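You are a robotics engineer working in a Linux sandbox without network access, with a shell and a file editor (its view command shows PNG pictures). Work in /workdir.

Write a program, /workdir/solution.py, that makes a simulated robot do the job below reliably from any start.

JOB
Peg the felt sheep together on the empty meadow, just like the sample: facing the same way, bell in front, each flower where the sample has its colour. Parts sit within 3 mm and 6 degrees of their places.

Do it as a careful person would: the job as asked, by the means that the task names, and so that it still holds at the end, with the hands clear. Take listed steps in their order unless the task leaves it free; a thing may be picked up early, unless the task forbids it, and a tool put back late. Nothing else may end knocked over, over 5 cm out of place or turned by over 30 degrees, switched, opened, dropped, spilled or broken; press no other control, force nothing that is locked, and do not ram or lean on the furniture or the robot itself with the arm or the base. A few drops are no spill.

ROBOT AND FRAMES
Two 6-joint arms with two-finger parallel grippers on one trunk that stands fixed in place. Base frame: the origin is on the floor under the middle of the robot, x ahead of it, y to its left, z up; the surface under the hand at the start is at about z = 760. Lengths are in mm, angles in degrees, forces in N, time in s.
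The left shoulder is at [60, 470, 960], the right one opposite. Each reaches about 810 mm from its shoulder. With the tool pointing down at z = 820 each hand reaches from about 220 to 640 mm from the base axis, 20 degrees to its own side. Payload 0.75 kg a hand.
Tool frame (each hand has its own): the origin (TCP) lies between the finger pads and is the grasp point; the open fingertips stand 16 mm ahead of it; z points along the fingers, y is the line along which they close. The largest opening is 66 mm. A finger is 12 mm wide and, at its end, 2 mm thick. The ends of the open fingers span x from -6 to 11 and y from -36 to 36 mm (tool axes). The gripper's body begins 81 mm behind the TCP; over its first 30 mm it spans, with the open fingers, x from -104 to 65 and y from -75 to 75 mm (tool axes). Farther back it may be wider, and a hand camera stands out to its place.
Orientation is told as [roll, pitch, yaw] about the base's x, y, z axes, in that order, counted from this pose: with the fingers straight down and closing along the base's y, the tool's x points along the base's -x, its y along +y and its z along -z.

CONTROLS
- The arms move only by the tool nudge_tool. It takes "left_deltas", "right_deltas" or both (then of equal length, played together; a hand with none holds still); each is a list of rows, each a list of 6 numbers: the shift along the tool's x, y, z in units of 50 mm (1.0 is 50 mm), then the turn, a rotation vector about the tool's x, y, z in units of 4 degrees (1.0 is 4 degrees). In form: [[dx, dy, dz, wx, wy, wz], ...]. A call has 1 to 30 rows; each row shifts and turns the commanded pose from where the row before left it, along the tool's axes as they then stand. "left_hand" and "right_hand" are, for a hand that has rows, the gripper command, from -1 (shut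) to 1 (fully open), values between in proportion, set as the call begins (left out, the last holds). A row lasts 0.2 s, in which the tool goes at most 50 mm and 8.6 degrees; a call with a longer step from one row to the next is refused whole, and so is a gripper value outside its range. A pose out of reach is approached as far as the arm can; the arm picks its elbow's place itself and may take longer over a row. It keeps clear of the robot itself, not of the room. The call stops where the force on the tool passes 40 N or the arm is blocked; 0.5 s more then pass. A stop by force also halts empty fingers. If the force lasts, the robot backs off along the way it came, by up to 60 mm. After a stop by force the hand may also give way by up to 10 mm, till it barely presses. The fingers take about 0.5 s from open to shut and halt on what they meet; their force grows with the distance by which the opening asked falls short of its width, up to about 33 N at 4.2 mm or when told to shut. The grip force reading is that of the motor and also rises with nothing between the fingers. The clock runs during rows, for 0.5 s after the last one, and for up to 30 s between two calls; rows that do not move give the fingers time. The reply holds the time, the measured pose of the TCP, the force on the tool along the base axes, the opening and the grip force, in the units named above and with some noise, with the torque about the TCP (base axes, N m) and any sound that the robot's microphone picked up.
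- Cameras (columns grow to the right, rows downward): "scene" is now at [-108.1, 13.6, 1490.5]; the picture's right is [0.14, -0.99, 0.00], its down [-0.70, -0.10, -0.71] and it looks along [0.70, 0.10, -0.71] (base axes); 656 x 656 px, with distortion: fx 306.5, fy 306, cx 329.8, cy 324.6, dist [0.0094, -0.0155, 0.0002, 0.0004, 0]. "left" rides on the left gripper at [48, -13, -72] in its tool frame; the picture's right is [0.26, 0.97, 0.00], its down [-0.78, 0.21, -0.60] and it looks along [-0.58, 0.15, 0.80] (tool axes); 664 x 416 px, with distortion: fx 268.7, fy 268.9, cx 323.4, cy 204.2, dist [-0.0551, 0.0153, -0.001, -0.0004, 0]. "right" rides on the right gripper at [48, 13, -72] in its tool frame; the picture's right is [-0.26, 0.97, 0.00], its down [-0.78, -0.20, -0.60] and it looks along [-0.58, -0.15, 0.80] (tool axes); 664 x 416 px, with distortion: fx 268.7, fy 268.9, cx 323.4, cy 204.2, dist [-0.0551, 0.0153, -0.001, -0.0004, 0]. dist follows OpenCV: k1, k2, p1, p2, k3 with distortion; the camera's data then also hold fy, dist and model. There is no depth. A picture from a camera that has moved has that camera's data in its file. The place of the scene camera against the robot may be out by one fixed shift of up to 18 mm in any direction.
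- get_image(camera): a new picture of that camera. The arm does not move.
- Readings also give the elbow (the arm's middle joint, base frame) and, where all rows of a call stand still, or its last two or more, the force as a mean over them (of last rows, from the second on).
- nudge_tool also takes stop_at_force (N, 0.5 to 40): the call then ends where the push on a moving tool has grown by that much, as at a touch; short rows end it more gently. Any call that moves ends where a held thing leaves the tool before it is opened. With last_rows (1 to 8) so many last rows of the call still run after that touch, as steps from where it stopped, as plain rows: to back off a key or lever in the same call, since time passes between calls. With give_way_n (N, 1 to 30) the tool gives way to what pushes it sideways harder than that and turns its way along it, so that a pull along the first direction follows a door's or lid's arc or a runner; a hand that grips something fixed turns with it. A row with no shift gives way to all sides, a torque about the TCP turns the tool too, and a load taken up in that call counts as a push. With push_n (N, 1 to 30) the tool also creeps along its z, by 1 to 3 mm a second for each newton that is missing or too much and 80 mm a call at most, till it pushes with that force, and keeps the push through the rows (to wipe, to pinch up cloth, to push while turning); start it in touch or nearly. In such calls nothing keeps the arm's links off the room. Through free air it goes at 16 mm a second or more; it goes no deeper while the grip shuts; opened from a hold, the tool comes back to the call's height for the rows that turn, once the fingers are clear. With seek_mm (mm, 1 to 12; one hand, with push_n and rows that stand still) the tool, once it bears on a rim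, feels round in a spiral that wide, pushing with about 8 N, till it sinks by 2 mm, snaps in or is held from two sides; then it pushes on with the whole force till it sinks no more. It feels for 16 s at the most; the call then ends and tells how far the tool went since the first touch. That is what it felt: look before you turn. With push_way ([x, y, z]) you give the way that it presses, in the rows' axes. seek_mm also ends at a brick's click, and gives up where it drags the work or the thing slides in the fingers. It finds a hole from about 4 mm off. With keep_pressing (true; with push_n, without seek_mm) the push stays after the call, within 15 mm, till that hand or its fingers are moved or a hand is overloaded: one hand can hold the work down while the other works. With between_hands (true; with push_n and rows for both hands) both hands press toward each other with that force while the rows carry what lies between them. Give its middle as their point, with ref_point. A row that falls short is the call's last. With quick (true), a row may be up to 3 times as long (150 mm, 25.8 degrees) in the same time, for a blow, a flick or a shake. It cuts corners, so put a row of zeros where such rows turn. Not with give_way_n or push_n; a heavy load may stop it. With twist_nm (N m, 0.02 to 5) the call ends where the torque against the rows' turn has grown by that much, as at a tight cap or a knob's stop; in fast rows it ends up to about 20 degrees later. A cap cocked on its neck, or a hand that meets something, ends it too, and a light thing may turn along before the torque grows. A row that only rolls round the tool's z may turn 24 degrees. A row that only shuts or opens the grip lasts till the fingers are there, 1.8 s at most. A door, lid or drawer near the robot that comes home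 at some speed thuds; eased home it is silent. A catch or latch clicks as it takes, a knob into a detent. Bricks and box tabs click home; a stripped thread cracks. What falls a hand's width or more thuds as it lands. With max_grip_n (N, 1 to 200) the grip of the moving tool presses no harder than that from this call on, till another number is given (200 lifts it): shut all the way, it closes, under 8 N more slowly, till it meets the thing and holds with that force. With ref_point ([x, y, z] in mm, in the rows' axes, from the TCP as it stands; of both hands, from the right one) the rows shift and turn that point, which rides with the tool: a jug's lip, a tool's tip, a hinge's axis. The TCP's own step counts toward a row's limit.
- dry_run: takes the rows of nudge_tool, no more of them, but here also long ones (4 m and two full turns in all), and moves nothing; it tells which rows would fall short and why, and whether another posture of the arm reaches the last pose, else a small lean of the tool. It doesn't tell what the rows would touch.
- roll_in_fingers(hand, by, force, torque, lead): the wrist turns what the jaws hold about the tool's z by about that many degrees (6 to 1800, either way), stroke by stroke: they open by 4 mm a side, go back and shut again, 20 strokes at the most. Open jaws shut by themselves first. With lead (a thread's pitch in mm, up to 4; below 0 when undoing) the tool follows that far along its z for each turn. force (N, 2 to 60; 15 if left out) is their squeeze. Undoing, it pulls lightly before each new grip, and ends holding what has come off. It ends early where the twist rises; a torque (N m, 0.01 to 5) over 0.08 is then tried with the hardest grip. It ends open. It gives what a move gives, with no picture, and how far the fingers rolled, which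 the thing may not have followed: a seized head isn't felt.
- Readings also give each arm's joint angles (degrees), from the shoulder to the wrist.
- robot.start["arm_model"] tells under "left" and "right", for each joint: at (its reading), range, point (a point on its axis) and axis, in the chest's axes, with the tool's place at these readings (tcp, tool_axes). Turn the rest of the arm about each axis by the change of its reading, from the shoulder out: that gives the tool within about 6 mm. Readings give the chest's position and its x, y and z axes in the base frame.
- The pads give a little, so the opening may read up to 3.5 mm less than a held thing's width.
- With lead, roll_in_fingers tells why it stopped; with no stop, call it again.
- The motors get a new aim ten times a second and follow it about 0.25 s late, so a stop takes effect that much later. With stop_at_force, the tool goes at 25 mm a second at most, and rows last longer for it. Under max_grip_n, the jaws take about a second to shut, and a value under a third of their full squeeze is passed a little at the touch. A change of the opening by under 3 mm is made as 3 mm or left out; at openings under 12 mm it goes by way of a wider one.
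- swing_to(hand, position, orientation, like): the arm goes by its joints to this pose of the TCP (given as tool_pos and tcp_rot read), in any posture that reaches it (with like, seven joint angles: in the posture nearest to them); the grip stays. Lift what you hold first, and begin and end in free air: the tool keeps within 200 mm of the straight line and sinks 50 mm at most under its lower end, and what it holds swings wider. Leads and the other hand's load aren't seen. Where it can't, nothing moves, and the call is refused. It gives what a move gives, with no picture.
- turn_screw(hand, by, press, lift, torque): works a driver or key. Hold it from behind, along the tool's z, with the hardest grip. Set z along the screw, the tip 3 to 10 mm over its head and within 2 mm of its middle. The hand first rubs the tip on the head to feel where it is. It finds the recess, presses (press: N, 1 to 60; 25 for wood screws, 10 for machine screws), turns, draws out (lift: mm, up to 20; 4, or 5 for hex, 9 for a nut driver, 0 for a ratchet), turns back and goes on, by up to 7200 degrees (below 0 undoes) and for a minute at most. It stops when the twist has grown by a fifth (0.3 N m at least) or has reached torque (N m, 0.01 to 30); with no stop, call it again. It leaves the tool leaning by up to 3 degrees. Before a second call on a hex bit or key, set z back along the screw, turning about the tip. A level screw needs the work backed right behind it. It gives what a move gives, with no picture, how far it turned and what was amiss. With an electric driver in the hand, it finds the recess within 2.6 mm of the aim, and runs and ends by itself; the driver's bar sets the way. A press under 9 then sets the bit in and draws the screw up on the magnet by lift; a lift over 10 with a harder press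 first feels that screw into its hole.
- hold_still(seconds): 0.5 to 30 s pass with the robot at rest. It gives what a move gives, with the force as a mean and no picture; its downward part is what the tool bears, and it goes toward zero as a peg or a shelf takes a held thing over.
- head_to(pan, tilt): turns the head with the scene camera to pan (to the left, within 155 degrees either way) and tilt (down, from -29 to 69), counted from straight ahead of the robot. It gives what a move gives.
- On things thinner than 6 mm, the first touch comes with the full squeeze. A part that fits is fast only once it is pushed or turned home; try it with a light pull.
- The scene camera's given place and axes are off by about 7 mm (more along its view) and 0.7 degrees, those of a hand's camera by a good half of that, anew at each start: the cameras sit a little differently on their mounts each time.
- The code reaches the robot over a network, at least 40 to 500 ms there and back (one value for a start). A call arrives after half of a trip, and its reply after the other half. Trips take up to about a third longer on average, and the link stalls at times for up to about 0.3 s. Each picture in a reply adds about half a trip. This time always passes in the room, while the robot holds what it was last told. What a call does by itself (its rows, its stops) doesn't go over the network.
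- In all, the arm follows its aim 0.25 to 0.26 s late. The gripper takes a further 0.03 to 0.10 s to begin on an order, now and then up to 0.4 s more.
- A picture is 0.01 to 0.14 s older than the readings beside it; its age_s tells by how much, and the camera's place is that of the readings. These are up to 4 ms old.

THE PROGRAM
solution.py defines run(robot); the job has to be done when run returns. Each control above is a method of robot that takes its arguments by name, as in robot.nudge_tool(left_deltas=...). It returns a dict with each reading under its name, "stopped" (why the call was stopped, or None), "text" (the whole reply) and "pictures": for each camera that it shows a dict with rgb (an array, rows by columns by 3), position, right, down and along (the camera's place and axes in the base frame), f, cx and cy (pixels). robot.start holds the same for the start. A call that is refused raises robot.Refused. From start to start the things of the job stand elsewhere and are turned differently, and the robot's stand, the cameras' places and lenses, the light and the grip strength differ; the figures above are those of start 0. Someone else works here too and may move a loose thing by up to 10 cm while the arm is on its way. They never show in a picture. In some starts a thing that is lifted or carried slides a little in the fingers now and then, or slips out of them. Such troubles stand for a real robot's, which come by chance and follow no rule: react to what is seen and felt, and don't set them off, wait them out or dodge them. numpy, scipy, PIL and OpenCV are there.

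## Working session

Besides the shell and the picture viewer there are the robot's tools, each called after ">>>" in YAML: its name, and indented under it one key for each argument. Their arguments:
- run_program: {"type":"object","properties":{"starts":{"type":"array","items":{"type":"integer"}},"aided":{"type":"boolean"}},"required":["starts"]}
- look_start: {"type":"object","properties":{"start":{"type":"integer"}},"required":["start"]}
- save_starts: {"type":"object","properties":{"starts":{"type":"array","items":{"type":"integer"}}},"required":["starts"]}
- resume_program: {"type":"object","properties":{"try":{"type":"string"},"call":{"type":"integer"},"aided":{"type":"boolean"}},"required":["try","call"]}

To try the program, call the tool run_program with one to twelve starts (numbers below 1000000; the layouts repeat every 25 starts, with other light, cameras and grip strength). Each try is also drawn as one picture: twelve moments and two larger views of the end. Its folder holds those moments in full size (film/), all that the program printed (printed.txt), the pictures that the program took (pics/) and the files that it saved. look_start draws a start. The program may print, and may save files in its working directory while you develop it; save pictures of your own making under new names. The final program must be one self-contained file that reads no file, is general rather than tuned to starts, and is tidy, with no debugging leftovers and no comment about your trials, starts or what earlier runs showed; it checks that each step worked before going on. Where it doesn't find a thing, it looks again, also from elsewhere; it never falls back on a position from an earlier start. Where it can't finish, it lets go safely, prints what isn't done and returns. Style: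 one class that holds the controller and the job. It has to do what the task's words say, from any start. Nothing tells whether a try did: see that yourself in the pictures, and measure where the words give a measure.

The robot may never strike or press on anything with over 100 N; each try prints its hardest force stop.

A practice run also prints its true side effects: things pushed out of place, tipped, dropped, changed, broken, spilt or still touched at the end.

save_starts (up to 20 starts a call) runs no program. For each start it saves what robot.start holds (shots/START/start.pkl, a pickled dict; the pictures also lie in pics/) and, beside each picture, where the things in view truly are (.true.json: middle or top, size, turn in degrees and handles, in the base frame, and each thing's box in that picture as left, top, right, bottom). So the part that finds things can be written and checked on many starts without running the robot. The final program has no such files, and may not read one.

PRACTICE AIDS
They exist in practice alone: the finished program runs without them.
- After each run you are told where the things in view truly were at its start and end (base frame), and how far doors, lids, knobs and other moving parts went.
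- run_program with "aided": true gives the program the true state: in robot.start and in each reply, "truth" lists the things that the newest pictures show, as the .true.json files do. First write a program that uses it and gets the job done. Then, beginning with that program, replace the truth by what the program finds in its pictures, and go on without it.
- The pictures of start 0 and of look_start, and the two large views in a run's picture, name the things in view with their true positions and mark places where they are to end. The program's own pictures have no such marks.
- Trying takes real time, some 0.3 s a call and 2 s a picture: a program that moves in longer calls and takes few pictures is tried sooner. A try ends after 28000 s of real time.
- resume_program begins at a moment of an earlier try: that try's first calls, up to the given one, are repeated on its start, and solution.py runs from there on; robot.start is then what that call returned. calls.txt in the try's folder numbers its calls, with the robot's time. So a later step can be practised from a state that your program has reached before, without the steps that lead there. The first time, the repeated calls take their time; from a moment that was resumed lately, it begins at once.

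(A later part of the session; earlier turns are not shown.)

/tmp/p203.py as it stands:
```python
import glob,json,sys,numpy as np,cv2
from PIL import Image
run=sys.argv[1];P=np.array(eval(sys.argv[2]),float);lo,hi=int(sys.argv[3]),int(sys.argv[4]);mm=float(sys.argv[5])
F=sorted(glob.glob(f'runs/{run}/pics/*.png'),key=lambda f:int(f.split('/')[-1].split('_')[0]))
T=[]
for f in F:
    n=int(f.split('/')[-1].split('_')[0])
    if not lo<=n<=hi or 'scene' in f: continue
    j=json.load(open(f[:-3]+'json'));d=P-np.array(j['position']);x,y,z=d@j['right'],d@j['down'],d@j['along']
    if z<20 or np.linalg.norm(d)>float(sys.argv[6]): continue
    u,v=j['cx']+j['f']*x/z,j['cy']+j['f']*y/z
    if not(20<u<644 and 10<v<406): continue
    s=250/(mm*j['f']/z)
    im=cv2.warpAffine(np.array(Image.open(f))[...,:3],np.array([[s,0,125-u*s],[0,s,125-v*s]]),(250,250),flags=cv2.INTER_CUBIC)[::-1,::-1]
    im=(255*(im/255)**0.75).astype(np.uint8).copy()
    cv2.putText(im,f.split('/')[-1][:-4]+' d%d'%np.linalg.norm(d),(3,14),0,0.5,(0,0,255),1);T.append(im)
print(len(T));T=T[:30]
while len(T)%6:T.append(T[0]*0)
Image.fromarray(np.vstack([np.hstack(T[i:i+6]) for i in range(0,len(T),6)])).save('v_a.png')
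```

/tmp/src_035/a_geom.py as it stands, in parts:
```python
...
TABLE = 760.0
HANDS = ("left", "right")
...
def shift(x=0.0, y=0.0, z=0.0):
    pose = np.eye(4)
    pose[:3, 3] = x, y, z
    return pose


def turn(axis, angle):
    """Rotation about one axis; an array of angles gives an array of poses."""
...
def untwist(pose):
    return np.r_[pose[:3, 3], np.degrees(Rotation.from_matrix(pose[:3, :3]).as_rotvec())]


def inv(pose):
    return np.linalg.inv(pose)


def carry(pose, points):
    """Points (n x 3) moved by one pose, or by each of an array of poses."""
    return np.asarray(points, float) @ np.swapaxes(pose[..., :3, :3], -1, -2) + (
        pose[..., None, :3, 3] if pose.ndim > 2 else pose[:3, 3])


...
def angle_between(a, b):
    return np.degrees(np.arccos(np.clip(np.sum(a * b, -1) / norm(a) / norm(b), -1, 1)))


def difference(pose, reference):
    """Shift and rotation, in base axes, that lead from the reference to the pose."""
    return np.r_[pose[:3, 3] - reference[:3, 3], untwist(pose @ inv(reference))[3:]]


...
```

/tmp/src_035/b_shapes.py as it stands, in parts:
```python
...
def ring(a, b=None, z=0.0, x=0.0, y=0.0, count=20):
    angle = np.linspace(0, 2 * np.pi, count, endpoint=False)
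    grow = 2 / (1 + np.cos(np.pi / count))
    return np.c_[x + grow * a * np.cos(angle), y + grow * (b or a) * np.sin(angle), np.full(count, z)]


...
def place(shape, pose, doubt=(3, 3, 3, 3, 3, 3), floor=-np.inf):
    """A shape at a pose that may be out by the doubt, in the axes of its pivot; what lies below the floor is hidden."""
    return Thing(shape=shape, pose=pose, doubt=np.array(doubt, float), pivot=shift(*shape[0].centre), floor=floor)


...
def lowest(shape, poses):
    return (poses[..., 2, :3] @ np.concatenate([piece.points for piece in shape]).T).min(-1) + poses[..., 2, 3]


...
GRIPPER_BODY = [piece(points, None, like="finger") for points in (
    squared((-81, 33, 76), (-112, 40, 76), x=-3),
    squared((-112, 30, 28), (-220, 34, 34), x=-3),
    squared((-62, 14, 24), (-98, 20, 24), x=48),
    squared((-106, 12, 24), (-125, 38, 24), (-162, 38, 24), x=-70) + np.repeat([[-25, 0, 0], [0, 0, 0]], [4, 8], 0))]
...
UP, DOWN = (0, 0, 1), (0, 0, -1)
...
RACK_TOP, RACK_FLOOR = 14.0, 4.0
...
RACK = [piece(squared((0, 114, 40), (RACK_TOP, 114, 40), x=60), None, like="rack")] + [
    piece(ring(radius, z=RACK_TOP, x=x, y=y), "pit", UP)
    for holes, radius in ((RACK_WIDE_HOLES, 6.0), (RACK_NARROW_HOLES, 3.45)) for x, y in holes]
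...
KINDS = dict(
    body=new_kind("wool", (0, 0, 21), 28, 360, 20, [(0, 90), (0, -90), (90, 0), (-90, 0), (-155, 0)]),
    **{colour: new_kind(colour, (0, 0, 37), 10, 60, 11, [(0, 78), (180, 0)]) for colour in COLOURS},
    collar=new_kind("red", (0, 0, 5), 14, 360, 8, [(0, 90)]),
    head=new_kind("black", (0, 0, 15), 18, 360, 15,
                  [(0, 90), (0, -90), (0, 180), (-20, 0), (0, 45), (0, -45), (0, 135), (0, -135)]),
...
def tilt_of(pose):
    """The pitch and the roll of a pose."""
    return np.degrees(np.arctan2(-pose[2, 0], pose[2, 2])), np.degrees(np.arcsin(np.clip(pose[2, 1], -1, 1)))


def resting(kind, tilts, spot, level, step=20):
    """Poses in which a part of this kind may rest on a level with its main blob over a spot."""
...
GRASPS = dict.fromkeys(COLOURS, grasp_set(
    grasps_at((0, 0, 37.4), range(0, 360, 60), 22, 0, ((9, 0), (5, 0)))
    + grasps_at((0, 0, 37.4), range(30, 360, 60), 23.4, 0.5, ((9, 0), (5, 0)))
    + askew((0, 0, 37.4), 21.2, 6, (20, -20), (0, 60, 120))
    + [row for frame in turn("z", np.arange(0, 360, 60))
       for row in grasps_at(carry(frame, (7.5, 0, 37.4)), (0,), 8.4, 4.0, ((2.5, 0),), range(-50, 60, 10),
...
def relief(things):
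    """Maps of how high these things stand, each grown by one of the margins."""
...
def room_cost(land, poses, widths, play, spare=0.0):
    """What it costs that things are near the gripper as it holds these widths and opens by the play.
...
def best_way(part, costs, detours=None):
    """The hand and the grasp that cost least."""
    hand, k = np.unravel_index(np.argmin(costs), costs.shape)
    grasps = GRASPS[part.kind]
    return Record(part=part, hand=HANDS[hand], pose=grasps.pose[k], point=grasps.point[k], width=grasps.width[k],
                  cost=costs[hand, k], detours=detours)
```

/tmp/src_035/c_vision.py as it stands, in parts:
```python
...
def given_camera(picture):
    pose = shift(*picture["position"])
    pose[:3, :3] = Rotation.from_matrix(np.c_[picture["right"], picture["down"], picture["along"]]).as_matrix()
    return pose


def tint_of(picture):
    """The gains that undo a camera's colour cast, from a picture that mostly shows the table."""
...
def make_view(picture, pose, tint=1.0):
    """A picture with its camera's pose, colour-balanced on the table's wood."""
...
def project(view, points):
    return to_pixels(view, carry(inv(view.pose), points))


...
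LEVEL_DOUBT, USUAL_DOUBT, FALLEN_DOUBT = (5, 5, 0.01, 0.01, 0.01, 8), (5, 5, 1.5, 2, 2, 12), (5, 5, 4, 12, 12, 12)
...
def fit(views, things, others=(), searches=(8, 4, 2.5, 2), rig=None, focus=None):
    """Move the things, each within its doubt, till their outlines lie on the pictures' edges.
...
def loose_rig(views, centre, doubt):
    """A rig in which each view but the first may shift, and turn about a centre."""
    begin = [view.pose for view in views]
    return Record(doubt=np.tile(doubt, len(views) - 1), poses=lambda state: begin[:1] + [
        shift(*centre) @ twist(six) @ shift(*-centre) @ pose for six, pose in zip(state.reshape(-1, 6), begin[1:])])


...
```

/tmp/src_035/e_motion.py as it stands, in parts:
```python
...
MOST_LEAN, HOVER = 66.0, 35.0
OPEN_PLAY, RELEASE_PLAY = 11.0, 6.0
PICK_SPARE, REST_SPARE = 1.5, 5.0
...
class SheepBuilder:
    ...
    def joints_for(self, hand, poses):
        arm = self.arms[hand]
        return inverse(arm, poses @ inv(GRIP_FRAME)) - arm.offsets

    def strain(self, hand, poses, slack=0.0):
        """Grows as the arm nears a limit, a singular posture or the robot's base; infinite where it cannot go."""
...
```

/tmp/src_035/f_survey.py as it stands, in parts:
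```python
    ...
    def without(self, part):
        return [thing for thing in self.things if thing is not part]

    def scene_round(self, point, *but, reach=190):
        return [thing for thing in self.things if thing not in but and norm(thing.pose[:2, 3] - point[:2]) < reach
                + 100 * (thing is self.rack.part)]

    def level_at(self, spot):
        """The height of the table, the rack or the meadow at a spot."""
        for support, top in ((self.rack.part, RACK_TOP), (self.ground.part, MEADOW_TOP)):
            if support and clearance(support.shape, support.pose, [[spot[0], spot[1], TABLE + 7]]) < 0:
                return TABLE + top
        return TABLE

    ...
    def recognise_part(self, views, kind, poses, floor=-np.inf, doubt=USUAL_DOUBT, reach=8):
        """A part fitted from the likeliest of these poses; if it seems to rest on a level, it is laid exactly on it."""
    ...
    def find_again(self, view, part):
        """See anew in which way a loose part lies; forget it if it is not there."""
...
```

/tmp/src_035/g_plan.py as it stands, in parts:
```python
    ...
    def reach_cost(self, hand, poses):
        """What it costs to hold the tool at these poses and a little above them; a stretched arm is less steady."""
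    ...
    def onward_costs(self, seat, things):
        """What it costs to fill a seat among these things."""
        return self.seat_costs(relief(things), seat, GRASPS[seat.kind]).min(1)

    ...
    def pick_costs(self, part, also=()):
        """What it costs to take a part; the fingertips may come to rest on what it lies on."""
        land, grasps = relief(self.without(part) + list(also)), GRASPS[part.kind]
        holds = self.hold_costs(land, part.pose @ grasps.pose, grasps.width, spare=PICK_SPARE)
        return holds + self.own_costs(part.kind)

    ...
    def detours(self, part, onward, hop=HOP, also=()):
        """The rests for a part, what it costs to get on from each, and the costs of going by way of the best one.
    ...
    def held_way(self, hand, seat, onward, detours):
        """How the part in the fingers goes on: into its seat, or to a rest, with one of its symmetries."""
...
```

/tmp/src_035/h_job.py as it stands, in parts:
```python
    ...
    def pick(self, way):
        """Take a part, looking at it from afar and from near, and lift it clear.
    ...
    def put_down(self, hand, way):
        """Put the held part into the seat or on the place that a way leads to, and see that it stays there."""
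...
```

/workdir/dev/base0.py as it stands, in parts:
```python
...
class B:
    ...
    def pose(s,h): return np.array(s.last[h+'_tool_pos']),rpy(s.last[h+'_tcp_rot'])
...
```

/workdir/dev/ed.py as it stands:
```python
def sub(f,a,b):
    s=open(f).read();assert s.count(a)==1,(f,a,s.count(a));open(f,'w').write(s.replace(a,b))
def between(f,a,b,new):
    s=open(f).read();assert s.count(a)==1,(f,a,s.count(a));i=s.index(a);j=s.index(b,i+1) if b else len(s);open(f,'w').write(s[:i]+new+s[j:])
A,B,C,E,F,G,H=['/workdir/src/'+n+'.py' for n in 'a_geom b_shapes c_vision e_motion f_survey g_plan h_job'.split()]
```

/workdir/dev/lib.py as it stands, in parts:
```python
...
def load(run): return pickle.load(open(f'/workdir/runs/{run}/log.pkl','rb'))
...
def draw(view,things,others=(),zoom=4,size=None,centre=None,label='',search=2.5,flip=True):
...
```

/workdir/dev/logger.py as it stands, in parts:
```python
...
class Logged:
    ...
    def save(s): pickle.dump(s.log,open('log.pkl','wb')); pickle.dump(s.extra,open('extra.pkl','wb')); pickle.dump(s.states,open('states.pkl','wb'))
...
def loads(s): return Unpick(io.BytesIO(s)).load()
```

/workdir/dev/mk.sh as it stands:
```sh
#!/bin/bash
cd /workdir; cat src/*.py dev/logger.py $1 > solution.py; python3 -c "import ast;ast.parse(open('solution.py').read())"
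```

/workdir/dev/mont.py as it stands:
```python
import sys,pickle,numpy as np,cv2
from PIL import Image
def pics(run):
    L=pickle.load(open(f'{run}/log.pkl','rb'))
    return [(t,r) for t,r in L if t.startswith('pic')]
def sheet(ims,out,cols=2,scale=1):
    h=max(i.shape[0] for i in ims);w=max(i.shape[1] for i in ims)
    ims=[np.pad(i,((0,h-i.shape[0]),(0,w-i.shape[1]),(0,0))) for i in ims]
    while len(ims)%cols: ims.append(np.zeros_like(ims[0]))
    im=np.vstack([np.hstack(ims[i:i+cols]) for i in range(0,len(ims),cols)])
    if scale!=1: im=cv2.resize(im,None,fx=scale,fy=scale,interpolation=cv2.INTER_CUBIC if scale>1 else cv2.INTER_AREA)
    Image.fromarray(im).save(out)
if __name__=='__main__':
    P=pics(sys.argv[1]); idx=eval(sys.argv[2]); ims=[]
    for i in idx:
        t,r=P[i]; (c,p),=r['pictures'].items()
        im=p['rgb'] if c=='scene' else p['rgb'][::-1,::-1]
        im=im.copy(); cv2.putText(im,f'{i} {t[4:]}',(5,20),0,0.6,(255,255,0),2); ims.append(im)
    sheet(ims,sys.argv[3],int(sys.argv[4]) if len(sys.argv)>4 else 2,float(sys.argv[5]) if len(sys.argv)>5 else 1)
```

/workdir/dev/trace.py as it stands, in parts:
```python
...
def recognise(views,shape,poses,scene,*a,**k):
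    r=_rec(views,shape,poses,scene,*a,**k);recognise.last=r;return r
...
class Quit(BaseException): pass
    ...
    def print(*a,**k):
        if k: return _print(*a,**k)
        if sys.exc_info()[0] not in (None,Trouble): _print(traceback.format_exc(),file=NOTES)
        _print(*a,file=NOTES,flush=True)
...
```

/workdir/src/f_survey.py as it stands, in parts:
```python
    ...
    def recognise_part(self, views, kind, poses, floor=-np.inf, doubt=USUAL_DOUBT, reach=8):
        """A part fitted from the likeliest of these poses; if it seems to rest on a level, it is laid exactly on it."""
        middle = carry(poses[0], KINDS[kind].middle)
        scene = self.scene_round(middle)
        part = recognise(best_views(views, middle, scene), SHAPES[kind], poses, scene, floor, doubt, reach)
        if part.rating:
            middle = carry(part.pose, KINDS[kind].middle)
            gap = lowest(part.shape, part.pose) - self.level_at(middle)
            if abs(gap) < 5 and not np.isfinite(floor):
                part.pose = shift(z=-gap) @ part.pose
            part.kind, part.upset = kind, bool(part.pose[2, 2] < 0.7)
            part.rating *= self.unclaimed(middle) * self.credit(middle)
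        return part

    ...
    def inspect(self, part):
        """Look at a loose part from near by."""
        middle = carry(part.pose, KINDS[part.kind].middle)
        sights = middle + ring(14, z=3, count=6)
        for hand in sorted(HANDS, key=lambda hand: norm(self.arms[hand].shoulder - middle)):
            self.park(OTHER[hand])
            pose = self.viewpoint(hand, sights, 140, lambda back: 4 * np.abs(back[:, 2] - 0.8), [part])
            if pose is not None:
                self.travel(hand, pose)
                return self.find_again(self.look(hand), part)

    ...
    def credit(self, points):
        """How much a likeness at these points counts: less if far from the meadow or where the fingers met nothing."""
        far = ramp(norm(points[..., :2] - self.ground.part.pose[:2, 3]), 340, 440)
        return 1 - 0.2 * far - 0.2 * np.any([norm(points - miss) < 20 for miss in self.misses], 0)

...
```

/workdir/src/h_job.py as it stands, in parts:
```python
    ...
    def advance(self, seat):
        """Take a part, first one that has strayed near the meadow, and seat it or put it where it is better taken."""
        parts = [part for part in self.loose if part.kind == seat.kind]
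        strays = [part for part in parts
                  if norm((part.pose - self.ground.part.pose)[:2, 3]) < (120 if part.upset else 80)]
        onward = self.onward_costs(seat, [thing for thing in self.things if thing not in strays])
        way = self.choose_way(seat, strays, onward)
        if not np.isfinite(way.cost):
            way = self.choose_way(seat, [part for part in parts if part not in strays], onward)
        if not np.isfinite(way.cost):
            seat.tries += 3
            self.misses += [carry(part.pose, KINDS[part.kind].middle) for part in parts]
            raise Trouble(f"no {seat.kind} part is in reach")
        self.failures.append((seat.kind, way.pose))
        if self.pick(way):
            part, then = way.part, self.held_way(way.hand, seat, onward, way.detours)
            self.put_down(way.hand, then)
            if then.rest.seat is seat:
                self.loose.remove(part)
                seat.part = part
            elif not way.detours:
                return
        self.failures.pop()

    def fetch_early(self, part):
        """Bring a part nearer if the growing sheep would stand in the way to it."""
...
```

View /workdir/v_a.png

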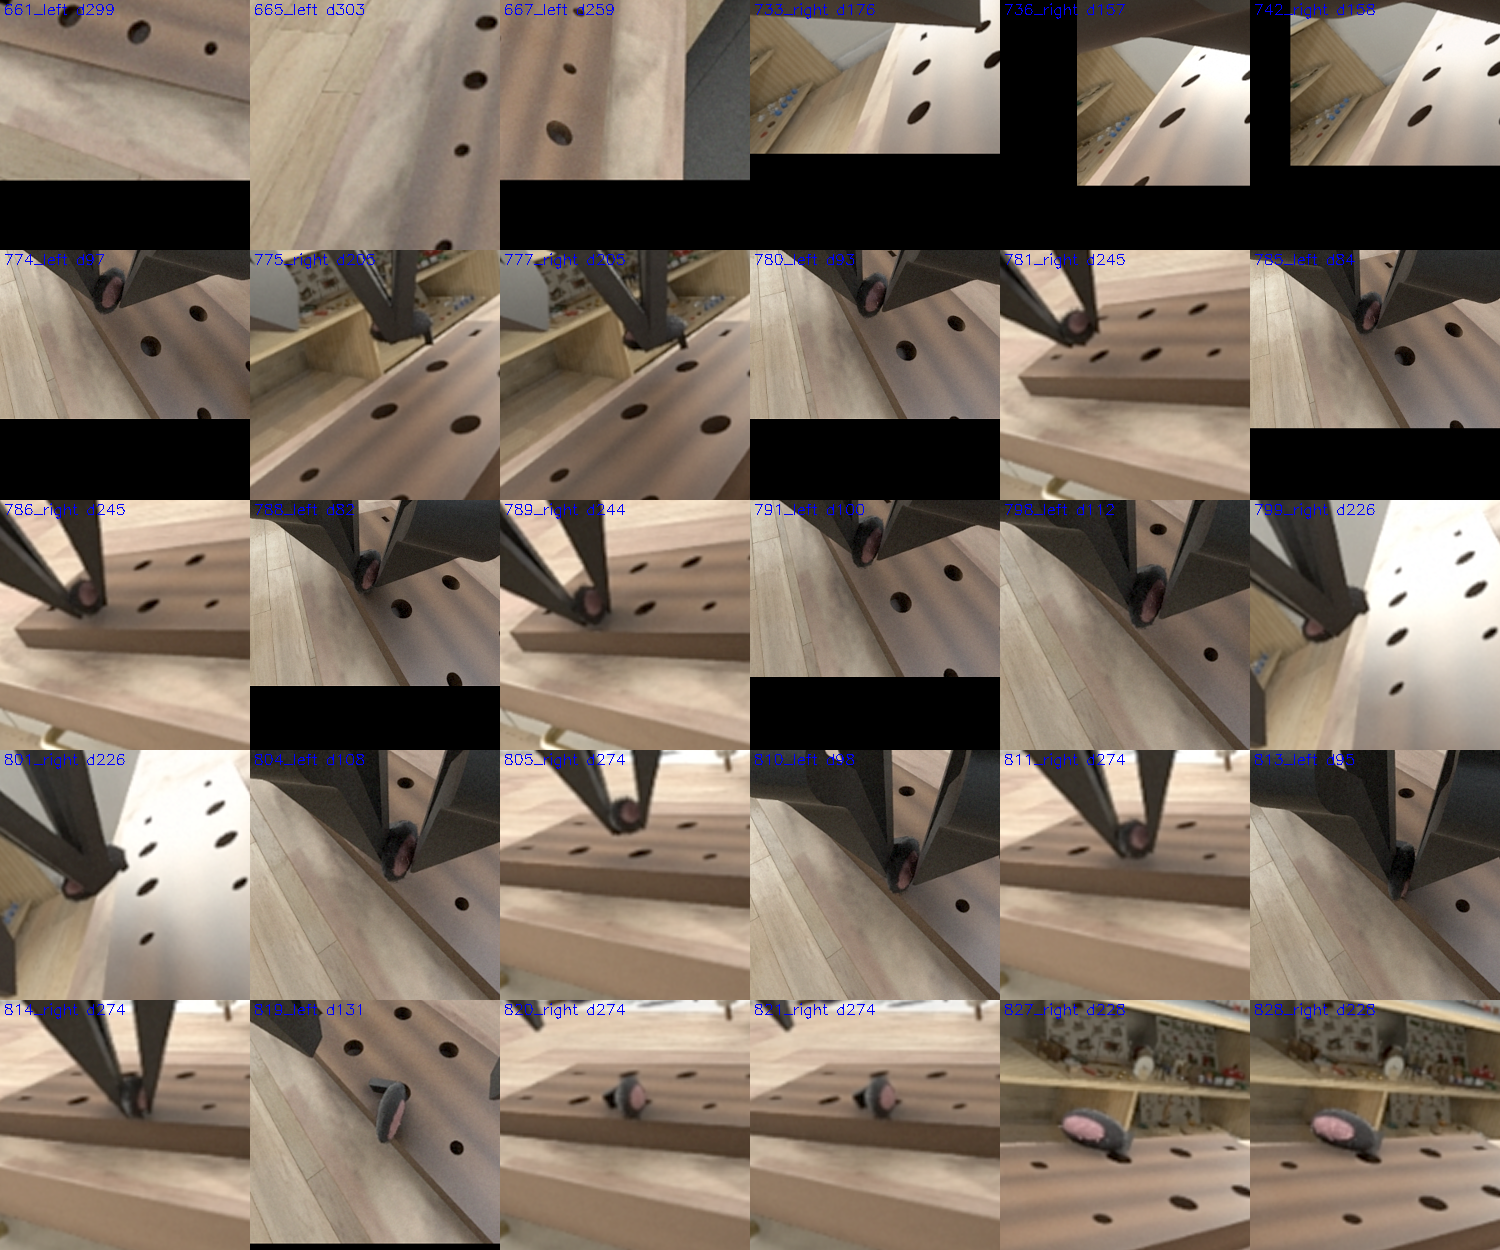

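```bash
cd /workdir && python /tmp/p203.py 035_start203 440,124,780 829 1100 110 420; python - <<'EOF'
import glob,json,numpy as np
F=sorted(glob.glob('/workdir/runs/035_start203/pics/*.json'),key=lambda f:int(f.split('/')[-1].split('_')[0]))
for f in F:
    n=int(f.split('/')[-1].split('_')[0])
    if n>828:
        j=json.load(open(f));p=np.array(j['position']);a=np.array(j['along']);print(f.split('/')[-1][:-5],p.round(),end=' | ')
EOF
ls -l runs/034_start128/states.pkl
```

```text
54
831_left [ 272.  368. 1092.] | 832_right [320.  88. 826.] | 837_left [ 336.   54. 1038.] | 839_left [428. 104. 982.] | 841_left [ 360.  -50. 1013.] | 843_left [ 566.  183. 1006.] | 847_right [ 319. -135. 1055.] | 850_right [ 405. -180.  988.] | 852_right [ 398.   19. 1012.] | 855_right [ 589. -244. 1004.] | 860_left [367. 159. 890.] | 864_left [452.  70. 908.] | 867_left [432. 133. 924.] | 869_left [522. 116. 900.] | 871_left [ 336.   56. 1043.] | 873_left [427. 104. 986.] | 875_left [ 360.  -53. 1010.] | 877_left [ 564.  183. 1009.] | 882_right [ 319. -137. 1054.] | 884_right [ 404. -179.  990.] | 886_right [ 400.   19. 1015.] | 889_right [ 587. -243. 1008.] | 893_left [270. 271. 986.] | 895_left [ 246.   83. 1011.] | 898_left [ 456.  305. 1008.] | 901_right [304. -63. 979.] | 903_right [ 224.  106. 1007.] | 906_right [ 486.  -85. 1007.] | 912_left [381. 177. 886.] | 914_left [ 335.   56. 1039.] | 916_left [429. 103. 984.] | 918_left [ 363.  -49. 1010.] | 920_left [ 565.  182. 1009.] | 924_right [ 321. -133. 1053.] | 926_right [ 406. -178.  988.] | 928_right [ 399.   21. 1010.] | 931_right [ 587. -245. 1007.] | 935_left [271. 270. 985.] | 937_left [ 245.   82. 1011.] | 941_left [ 456.  305. 1010.] | 944_right [303. -64. 984.] | 946_right [ 224.  106. 1013.] | 949_right [ 488.  -84. 1008.]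 | 954_left [381. 177. 887.] | 956_left [ 337.   55. 1039.] | 958_left [427. 104. 982.] | 960_left [ 361.  -51. 1014.] | 962_left [ 565.  183. 1012.] | 966_right [ 321. -134. 1054.] | 968_right [ 404. -178.  990.] | 970_right [ 400.   21. 1008.] | 974_right [ 587. -243. 1008.] | 978_left [270. 274. 984.] | 980_left [ 244.   81. 1010.] | 983_left [ 456.  304. 1010.] | 986_right [302. -66. 983.] | 988_right [ 224.  106. 1011.] | 991_right [ 487.  -83. 1008.] | 996_left [380. 175. 885.] | 999_left [563.  77. 829.] | 1002_left [578.  69. 800.] | 1010_left [572.  71. 807.] | 1015_left [531.  10. 936.] | 1016_right [ 566. -189.  968.] | 1018_right [ 566. -189.  969.] | 1021_left [533.   9. 929.] | 1022_right [338. -29. 970.] | 1027_left [530.   9. 911.] | 1028_right [339. -29. 972.] | 1030_left [530.  10. 908.] | 1031_right [339. -29. 972.] | 1036_left [520.  17. 944.] | 1037_right [339. -29. 972.] | 1041_left [ 335.   55. 1048.] | 1043_left [426. 105. 987.] | 1045_left [ 362.  -49. 1010.] | 1047_left [ 564.  186. 1008.] | 1051_right [ 320. -134. 1052.] | 1053_right [ 405. -178.  990.] | 1055_right [ 399.   21. 1013.] | 1059_right [ 588. -242. 1008.] | 1064_left [453. 103. 980.] | 1066_left [ 380.  -38. 1012.] | 1068_left [ 577.  202. 1009.] | 1072_right [ 435. -168.  983.] | 1074_right [ 419.   20. 1011.] | 1076_right [ 593. -255. 1011.] | 1081_left [383. 180. 889.] | -rw-r--r-- 1 agent agent 9313973 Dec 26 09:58 runs/034_start128/states.pkl
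```

View /workdir/v_a.png

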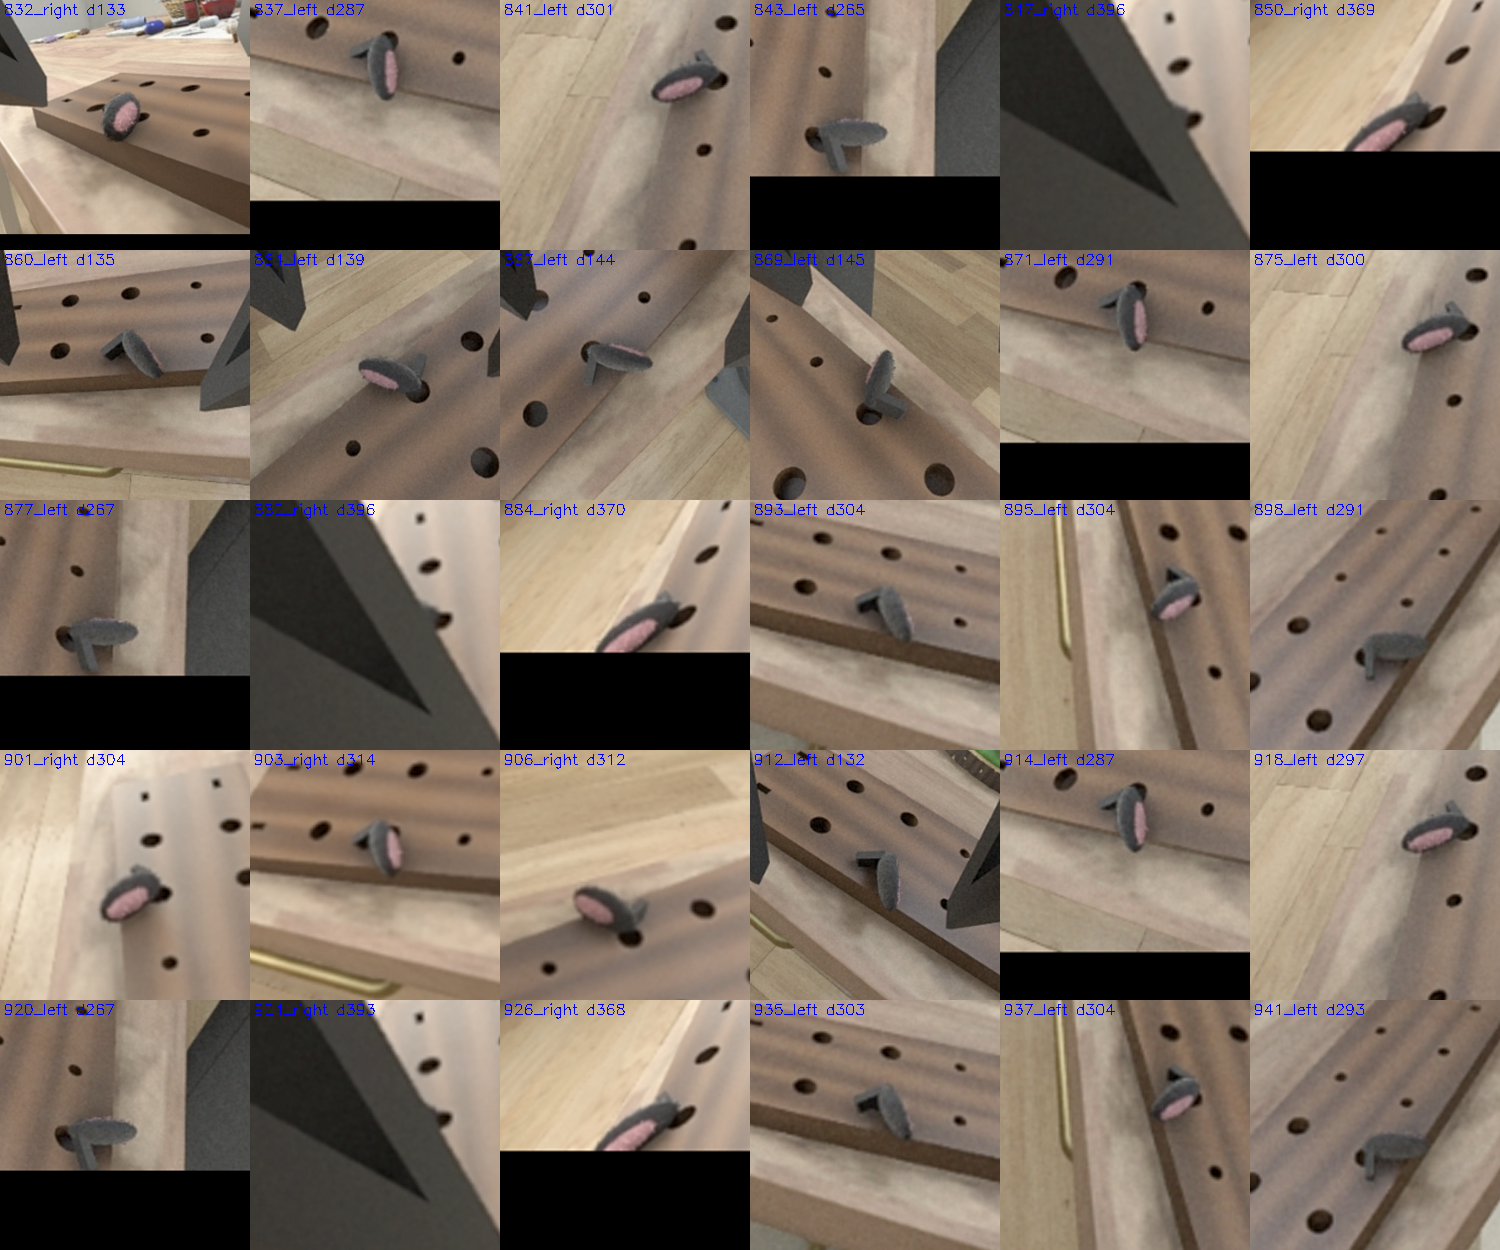

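```bash
cd /workdir && cat > /tmp/t203.py <<'EOF'
exec(open('/workdir/dev/lib.py').read())
exec(open('/workdir/dev/logger.py').read())
S=dict(pickle.load(open(f'/workdir/runs/034_start128/states.pkl','rb')))
for c in sorted(S):
    b=loads(S[c])
    if sum(bool(s.part) for s in b.seats)==13: break
print(c,untwist(b.rack.part.pose).round(),[p.kind for p in b.loose])
seat=b.seats[13]
ear=[p for p in b.loose if p.kind=='ear'][0]
def view(name):
    j=json.load(open(f'runs/035_start203/pics/{name}.json'));j['rgb']=np.array(Image.open(f'runs/035_start203/pics/{name}.png'))[...,:3]
    return j
tint=tint_of(view('000_left'))
def reg(name):
    p=view(name);best=None
    for d in itertools.product((-12,0,12),(-12,0,12)):
        v=make_view(p,shift(*d,0)@given_camera(p),tint);v.fingers=[]
        r=place(RACK,b.rack.part.pose,[1e-3]*6)
        fit([v],[r],[],(40,25,14,8,4,2.5),loose_rig([v],np.array([440,124,774.]),(12,12,12,3,3,3)))
        if best is None or r.match>best[0]: best=(r.match,v)
    print(name,best[0]);return best[1]
tiles=[]
if __name__=='__main__':
  V={n:reg(n) for n in ('860_left','864_left','867_left','912_left')}
  pickle.dump({n:v.pose for n,v in V.items()},open('/tmp/v203.pkl','wb'))
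  b.loose.remove(ear)
  for n,v in V.items():
    best=None
    for level in (TABLE,TABLE+RACK_TOP):
      for tilt in KINDS['ear'].usual+KINDS['ear'].fallen+KINDS['ear'].tipping:
        r=b.recognise_part([v],'ear',resting('ear',[tilt],np.array([437,127,781.]),level),doubt=FALLEN_DOUBT,reach=14)
        if r.rating>.3: print(n,level,tilt,'r %.2f m %.2f'%(r.rating,r.match),carry(r.pose,KINDS['ear'].middle).round(),np.round(tilt_of(r.pose)),b.level_at(carry(r.pose,KINDS['ear'].middle)))
        if best is None or r.rating>best.rating: best=r
    print('  pick',b.pick_costs(best).min(1),untwist(best.pose).round())
    tiles.append(cv2.resize(draw(v,[best,b.rack.part],zoom=3,size=120,centre=project(v,best.pose[None,:3,3])[0]),(360,360)))
  Image.fromarray(np.hstack(tiles)).save('/workdir/v_a.png')
EOF
cat > /tmp/t209.py <<'EOF'
exec(open('/workdir/dev/lib.py').read())
exec(open('/workdir/dev/logger.py').read())
S=dict(pickle.load(open(f'/workdir/runs/034_start134/states.pkl','rb')))
b=loads(S[min(S)])
ear=max([p for p in b.loose if p.kind=='ear'],key=lambda p:p.pose[0,3])
print(untwist(ear.pose).round(),carry(ear.pose,KINDS['ear'].middle))
G=GRASPS['ear'];P0=ear.pose
c0=np.array([743,193,0.])
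for d,yaw in (((0,0),0),((12,-8),0),((12,-8),20),((12,-8),40)):
    ear.pose=shift(*d,0)@shift(*c0)@turn('z',yaw)@shift(*-c0)@P0
    c=b.pick_costs(ear);k=np.argmin(c[0]);T=ear.pose@G.pose
    print(d,yaw,c.min(1),'w',G.width[k],'own',G.cost[k],'lean',angle_between(T[k,:3,2],np.array(DOWN)),b.joints_for('left',T[k]).round())
    q=b.joints_for('left',T);ok=np.flatnonzero(np.isfinite(q).all(1)&(angle_between(T[:,:3,2],np.array(DOWN))<75))
    room=room_cost(relief(b.without(ear)),T[ok],G.width[ok],OPEN_PLAY,PICK_SPARE)
    for i in np.argsort(-q[ok,2]+100*~np.isfinite(room[0]))[:5]:
        k=ok[i];print('    ',G.width[k],G.cost[k].round(1),'lean %.0f'%angle_between(T[k,:3,2],np.array(DOWN)),q[k].round(),'gap %.1f'%(lowest(GRIPPER_BODY,T[k])-TABLE),'room',room[0][i].round(1),room[1][i].round(1),'strain',b.strain('left',T[k]).round(1),b.strain('left',shift(z=HOVER)@T[k]).round(1))
EOF
(timeout 200 python /tmp/t203.py > /tmp/o203.txt 2>&1 &) ; timeout 100 python /tmp/t209.py; grep -n "pick ear\|fingers missed\|  edge" runs/034_start134/notes.txt | head -4; sleep 25; cat /tmp/o203.txt
```

```text
[740. 175. 763. -31.  -7. -16.] [742.   189.58 769.06]
(0, 0) 0 [7.38  inf] w 31.3 own 2.5 lean 49.92549382638021 [ 24.  69.  42. -15.  20.  16.]
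     31.3 2.7 lean 60 [ 22.  67.  54. 104.   5.  71.] gap -26.5 room 1.4 -0.0 strain inf inf
     31.3 2.6 lean 60 [  24.   67.   54. -102.    6.  -77.] gap -26.3 room 2.3 0.5 strain inf inf
     31.3 2.5 lean 64 [  27.   68.   54. -113.   16.  120.] gap -17.4 room 1.4 0.0 strain 1.5 0.7
     31.3 2.5 lean 65 [  27.   68.   54. -112.   17.  118.] gap -17.4 room 1.4 -0.0 strain 1.4 0.6
     31.3 2.8 lean 60 [20. 67. 53. 88. 11. 84.] gap -26.6 room 1.8 0.3 strain inf inf
(12, -8) 0 [inf inf] w 15.6 own 0.39564931617644267 lean 31.334038631465955 [15. nan nan nan nan nan]
     31.3 2.5 lean 62 [  23.   70.   48. -144.    1.  -43.] gap -32.3 room 2.5 0.8 strain inf inf
     31.3 2.5 lean 62 [ 25.  71.  48. -92.   8. -88.] gap -32.0 room 1.4 -0.0 strain inf inf
     31.3 2.7 lean 60 [ 22.  70.  47.  49.   5. 126.] gap -26.5 room 0.9 -0.0 strain inf inf
     31.3 2.6 lean 60 [  25.   71.   46.  -61.    7. -118.] gap -26.3 room 0.7 -0.0 strain inf inf
     31.3 2.8 lean 60 [ 20.  71.  45.  66.  12. 106.] gap -26.6 room 1.3 -0.0 strain inf 1.2
(12, -8) 20 [inf inf] w 15.6 own 0.39564931617644267 lean 31.334038631465955 [17. nan nan nan nan nan]
     31.3 2.8 lean 60 [  26.   72.   44.  -69.   14. -106.] gap -26.6 room 1.5 -0.0 strain inf 1.2
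     31.3 2.5 lean 60 [ 26.  72.  42. -64.  14.  68.] gap -9.6 room 0.4 -0.0 strain inf 1.2
     31.3 3.0 lean 55 [  26.   73.   38.  -40.   19. -135.] gap -13.0 room 0.2 -0.0 strain inf 1.1
     31.3 2.5 lean 60 [ 28.  74.  38. -65.  22.  72.] gap -9.5 room 1.6 -0.0 strain inf inf
     31.3 2.5 lean 55 [ 26.  74.  36. -37.  20.  42.] gap -1.3 room 0.4 -0.0 strain inf 1.3
(12, -8) 40 [inf inf] w 15.6 own 0.39564931617644267 lean 31.334038631465955 [19. nan nan nan nan nan]
     16.3 2.2 lean 61 [15. 80. 27. 61. 35. 97.] gap -26.1 room 0.7 -0.0 strain inf inf
     16.3 1.9 lean 61 [15. 80. 26. 61. 35. 98.] gap -27.9 room 1.1 -0.0 strain inf inf
     16.3 1.6 lean 61 [15. 81. 24. 60. 36. 99.] gap -29.5 room 1.4 -0.0 strain inf inf
     16.3 2.2 lean 56 [ 15.  83.  17.  46.  40. 113.] gap -12.5 room 0.0 -0.0 strain inf inf
     16.3 1.9 lean 56 [ 15.  84.  16.  45.  40. 113.] gap -14.3 room 0.2 -0.0 strain inf inf
8:   edge [0.4 0.3 0.2] dz -3.0 F [0.0, -0.9, -0.2]
14:   edge [ 0.4 -1.   1.4] dz 0.0 F [2.5, -1.8, -0.2]
26:   edge [-0.1 -0.6 -1.1] dz -3.0 F [-1.0, -1.3, -0.7]
32:   edge [-0.7 -0.4  0.9] dz 0.0 F [-2.7, -1.3, -1.3]
636 [ 500.  129.  760.   -0.   -0. -132.] ['ear', 'tuft']
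Traceback (most recent call last):
  File "/tmp/t203.py", line 24, in <module>
    V={n:reg(n) for n in ('860_left','864_left','867_left','912_left')}
         ~~~^^^
  File "/tmp/t203.py", line 19, in reg
    fit([v],[r],[],(40,25,14,8,4,2.5),loose_rig([v],np.array([440,124,774.]),(12,12,12,3,3,3)))
    ~~~^^^^^^^^^^^^^^^^^^^^^^^^^^^^^^^^^^^^^^^^^^^^^^^^^^^^^^^^^^^^^^^^^^^^^^^^^^^^^^^^^^^^^^^^
  File "/tmp/all_src.py", line 896, in fit
    block[:, own:] = -motion_rows(view, line, view.pose) @ levers[v]
                     ~~~~~~~~~~~~~~~~~~~~~~~~~~~~~~~~~~~~^~~~~~~~~~~
ValueError: matmul: Input operand 1 has a mismatch in its core dimension 0, with gufunc signature (n?,k),(k,m?)->(n?,m?) (size 0 is different from 6)
```

```bash
cd /workdir && python - <<'EOF'
s=open('/tmp/t203.py').read()
s=s.replace('''        r=place(RACK,b.rack.part.pose,[1e-3]*6)
        fit([v],[r],[],(40,25,14,8,4,2.5),loose_rig([v],np.array([440,124,774.]),(12,12,12,3,3,3)))
''','''        r=place(RACK,b.rack.part.pose,[12,12,12,3,3,3])
        fit([v],[r],[],(40,25,14,8,4,2.5));v.pose=b.rack.part.pose@inv(r.pose)@v.pose
''')
open('/tmp/t203.py','w').write(s)
EOF
timeout 200 python /tmp/t203.py; cp v_a.png v_b.png; python /tmp/p203.py 035_start209 745,192,768 0 1100 80 170
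```

```text
636 [ 500.  129.  760.   -0.   -0. -132.] ['ear', 'tuft']
860_left 0.5561619021246701
864_left 0.904751659125834
867_left 0.8827300300312739
912_left 0.7617870596446288
860_left 774.0 (-12.6, -28.4) r 0.34 m 0.53 [453. 121. 784.] [ -2. -37.] 774.0
860_left 774.0 (73, 0) r 0.32 m 0.52 [450. 125. 781.] [71. -0.] 774.0
860_left 774.0 (-73, 0) r 0.43 m 0.85 [450. 118. 781.] [-73.  -0.] 774.0
860_left 774.0 (180, 0) r 0.31 m 0.47 [448. 120. 781.] [175.  -7.] 774.0
860_left 774.0 (0, -65) r 0.38 m 0.72 [447. 119. 781.] [-44. -69.] 774.0
860_left 774.0 (0, -80) r 0.36 m 0.59 [444. 127. 792.] [ 32. -70.] 760.0
  pick [1.7  3.76] [462. 128. 778.  50. -61.  67.]
864_left 760.0 (0, 20) r 0.35 m 0.51 [447. 115. 778.] [-10.  14.] 774.0
864_left 774.0 (-12.6, -28.4) r 0.33 m 0.51 [445. 114. 783.] [-14. -26.] 774.0
864_left 774.0 (73, 0) r 0.43 m 0.55 [442. 120. 776.] [75. 28.] 774.0
864_left 774.0 (-73, 0) r 0.56 m 0.68 [447. 119. 776.] [-70.   1.] 774.0
864_left 774.0 (180, 0) r 0.35 m 0.56 [448. 114. 781.] [171.  12.] 774.0
864_left 774.0 (0, 20) r 0.32 m 0.44 [444. 110. 790.] [-0. 22.] 774.0
  pick [5.6 inf] [460. 129. 772.  48. -58.  67.]
867_left 774.0 (180, 0) r 0.30 m 0.48 [447. 121. 781.] [-172.    5.] 774.0
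867_left 774.0 (0, -65) r 0.32 m 0.49 [449. 123. 789.] [ 33. -67.] 774.0
867_left 774.0 (0, -80) r 0.33 m 0.49 [449. 123. 789.] [ 33. -67.] 774.0
  pick [0.07 6.08] [434. 124. 794. -42.  66. -77.]
912_left 760.0 (0, -65) r 0.35 m 0.68 [454. 119. 778.] [  1. -56.] 774.0
912_left 774.0 (73, 0) r 0.30 m 0.54 [450. 124. 782.] [73.  6.] 774.0
912_left 774.0 (-73, 0) r 0.43 m 0.82 [449. 117. 777.] [-72.  13.] 774.0
912_left 774.0 (0, -65) r 0.35 m 0.64 [442. 124. 789.] [ -6. -62.] 774.0
912_left 774.0 (0, -80) r 0.35 m 0.64 [443. 123. 789.] [ -3. -63.] 774.0
  pick [inf inf] [460. 127. 771.  56. -52.  58.]
14
```

View /workdir/v_b.png

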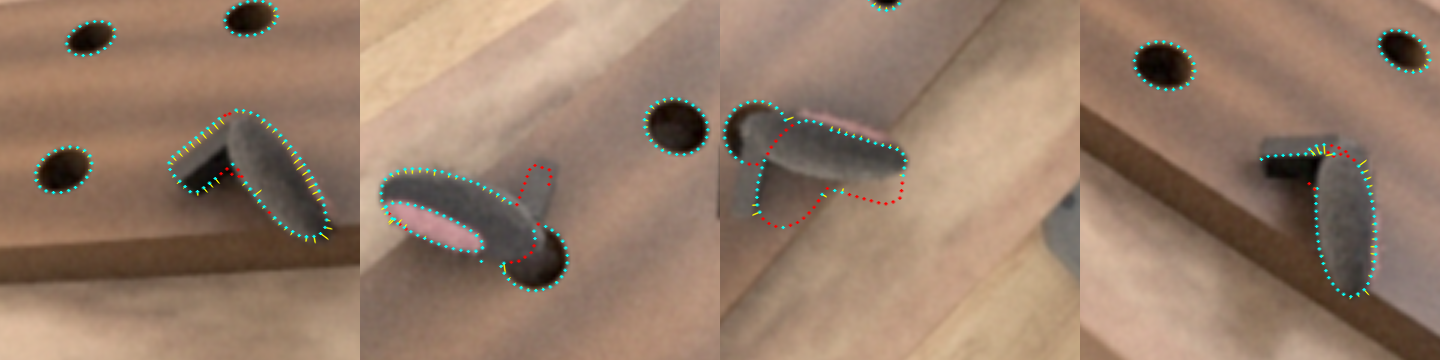

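View /workdir/v_a.png

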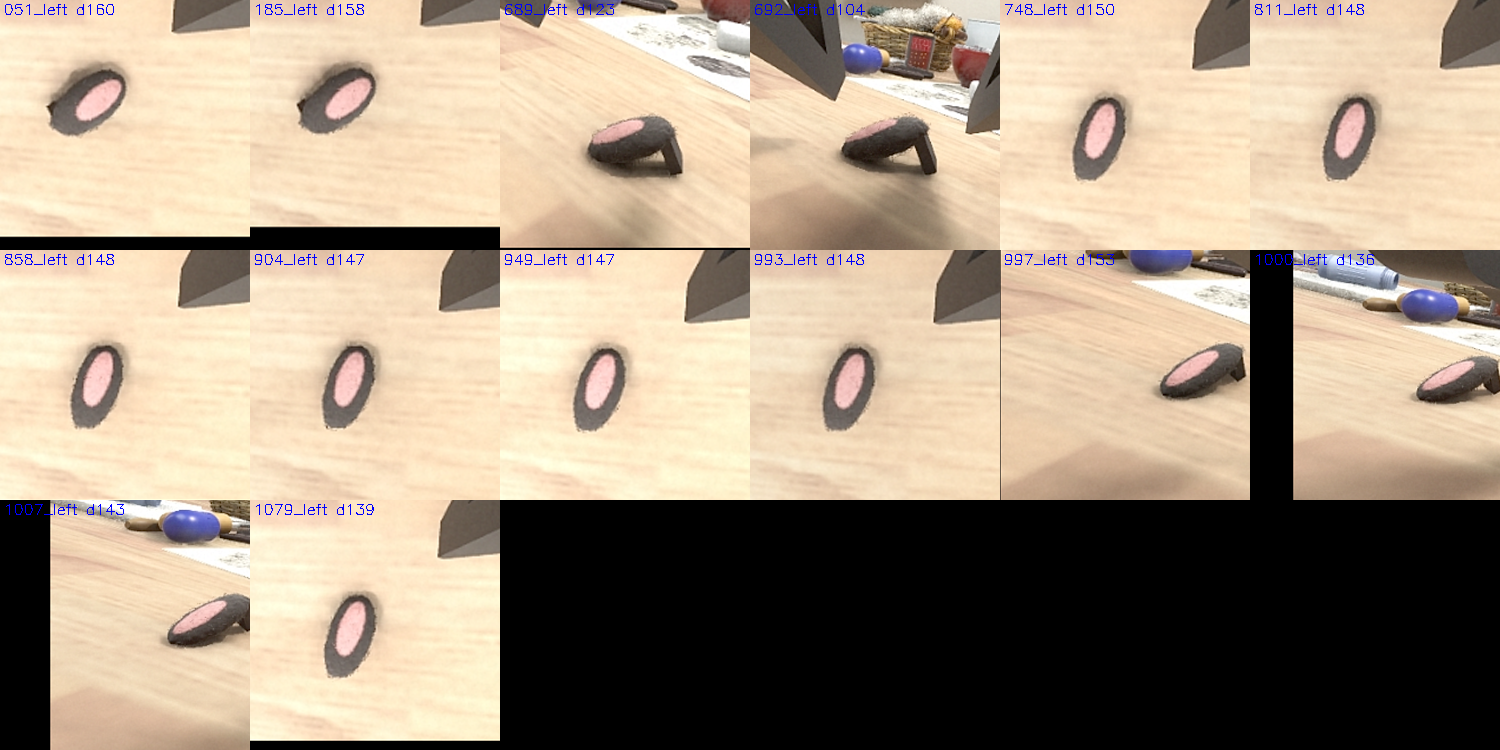

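```bash
cd /workdir && cat > /tmp/e2.py <<'EOF'
exec(open('dev/ed.py').read())
sub(F,"if abs(gap) < 5 and not np.isfinite(floor):","if -10 < gap < 5 and not np.isfinite(floor):")
sub(F,'''        """Look at a loose part from near by."""
        middle = carry(part.pose, KINDS[part.kind].middle)
        sights = middle + ring(14, z=3, count=6)
''','''        """Look at a loose part from near by; after many tries with it, from another side each time."""
        middle = carry(part.pose, KINDS[part.kind].middle)
        tries = sum(seat.tries for seat in self.seats if seat.kind == part.kind and not seat.part)
        sights, side = middle + ring(14, z=3, count=6), turn("z", 35 * tries)[:3, 0] * 1.5 * (tries > 3)
''')
sub(F,"lambda back: 4 * np.abs(back[:, 2] - 0.8), [part])","lambda back: 4 * np.abs(back[:, 2] - 0.8) - back @ side, [part])")
sub(F,'''counts: less if far from the meadow or where the fingers met nothing."""''','''counts: less if far from the meadow or where nothing could be taken."""''')
sub(H,'''            self.misses += [carry(part.pose, KINDS[part.kind].middle) for part in parts]
''','''            self.misses += [carry(part.pose, KINDS[part.kind].middle) for part in parts if not any(
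                np.isfinite(self.reach_cost(hand, part.pose @ GRASPS[part.kind].pose)).any() for hand in HANDS)]
''')
sub(H,'''        self.failures.append((seat.kind, way.pose))
        if self.pick(way):
            part, then = way.part, self.held_way(way.hand, seat, onward, way.detours)
            self.put_down(way.hand, then)
            if then.rest.seat is seat:
                self.loose.remove(part)
                seat.part = part
            elif not way.detours:
                return
        self.failures.pop()
''','''        self.failures.append((seat.kind, way.pose))
        as_planned = not way.part.upset
        if self.pick(way):
            then = self.held_way(way.hand, seat, onward, way.detours)
            self.put_down(way.hand, then)
            as_planned = way.detours or then.rest.seat is seat
            if then.rest.seat is seat:
                self.loose.remove(way.part)
                seat.part = way.part
        if as_planned:
            self.failures.pop()
''')
EOF
python /tmp/e2.py; cat > /tmp/t203b.py <<'EOF'
__name__='x'
exec(open('/tmp/t203.py').read())
poses=pickle.load(open('/tmp/v203.pkl','rb'))
V={}
for n,P in poses.items():
    V[n]=make_view(view(n),P,tint);V[n].fingers=[]
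ear.pose=resting('ear',[(-73,0)],np.array([449,119,781.]),774)[3];ear.floor=-np.inf;ear.upset=True
on=b.onward_costs(seat,b.things);D=None
for n in ('860_left','864_left','867_left','912_left','860_left'):
    p0=ear.pose
    try: b.find_again(V[n],ear)
    except Trouble as e: print(n,e);b.loose.append(ear);continue
    D=D or b.detours(ear,on)
    pc=b.pick_costs(ear);w=best_way(ear,pc+np.minimum(on,D.costs))
    print(n,'r %.2f'%ear.rating,carry(ear.pose,KINDS['ear'].middle).round(),np.round(tilt_of(ear.pose)),difference(ear.pose,p0).round(),pc.min(1),'way %.1f'%w.cost,w.hand,w.width,'lean %.0f'%angle_between((ear.pose@w.pose)[:3,2],np.array(DOWN)))
    f=recognise([V[n]],ear.shape,[good] if n!='860_left' else [ear.pose],b.scene_round(ear.pose[:3,3],ear),-np.inf,(5,5,1.5,2,2,6),14)
    if n=='860_left': good=ear.pose
    print('    spot from good: r %.2f m %.2f'%(f.rating,f.match),difference(f.pose,good).round())
EOF
(bash dev/mk.sh dev/trace.py && timeout 300 python dev/dry.py 14 0 >/tmp/dry.out 2>&1 &) ; timeout 250 python /tmp/t203b.py
```

```text
636 [ 500.  129.  760.   -0.   -0. -132.] ['ear', 'tuft']
860_left r 0.42 [450. 118. 781.] [-73.  -0.] [-2.  3.  0.  0. -1. 19.] [1.7  3.79] way 12.3 left 29.0 lean 18
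    spot from good: r 0.42 m 0.80 [ 0. -0. -2.  0.  1. -0.]
864_left r 0.43 [448. 118. 782.] [-73.   2.] [-2.  0. -0.  0.  3. -1.] [1.84 3.93] way 12.4 left 29.0 lean 18
    spot from good: r 0.43 m 0.56 [-2.  0. -2. -0.  1. -1.]
867_left r 0.32 [449. 122. 789.] [ 29. -66.] [ -27.   -5.   16.   61. -100.   96.] [0.06 5.35] way 12.8 left 16.3 lean 19
    spot from good: r 0.23 m 0.42 [-0.  1. -2.  0.  1. -1.]
912_left r 0.44 [449. 117. 784.] [-72.  12.] [ 27.   3. -16. -70. 106. -91.] [1.54 5.51] way 15.4 left 29.0 lean 17
    spot from good: r 0.39 m 0.81 [-1.  0. -1. -0.  1.  0.]
860_left r 0.42 [450. 118. 781.] [-73.  -1.] [  1.   1.   0.  -2. -12.   2.] [1.7  3.79] way 12.3 left 29.0 lean 18
    spot from good: r 0.42 m 0.80 [ 0. -0. -2.  0.  1. -0.]
```

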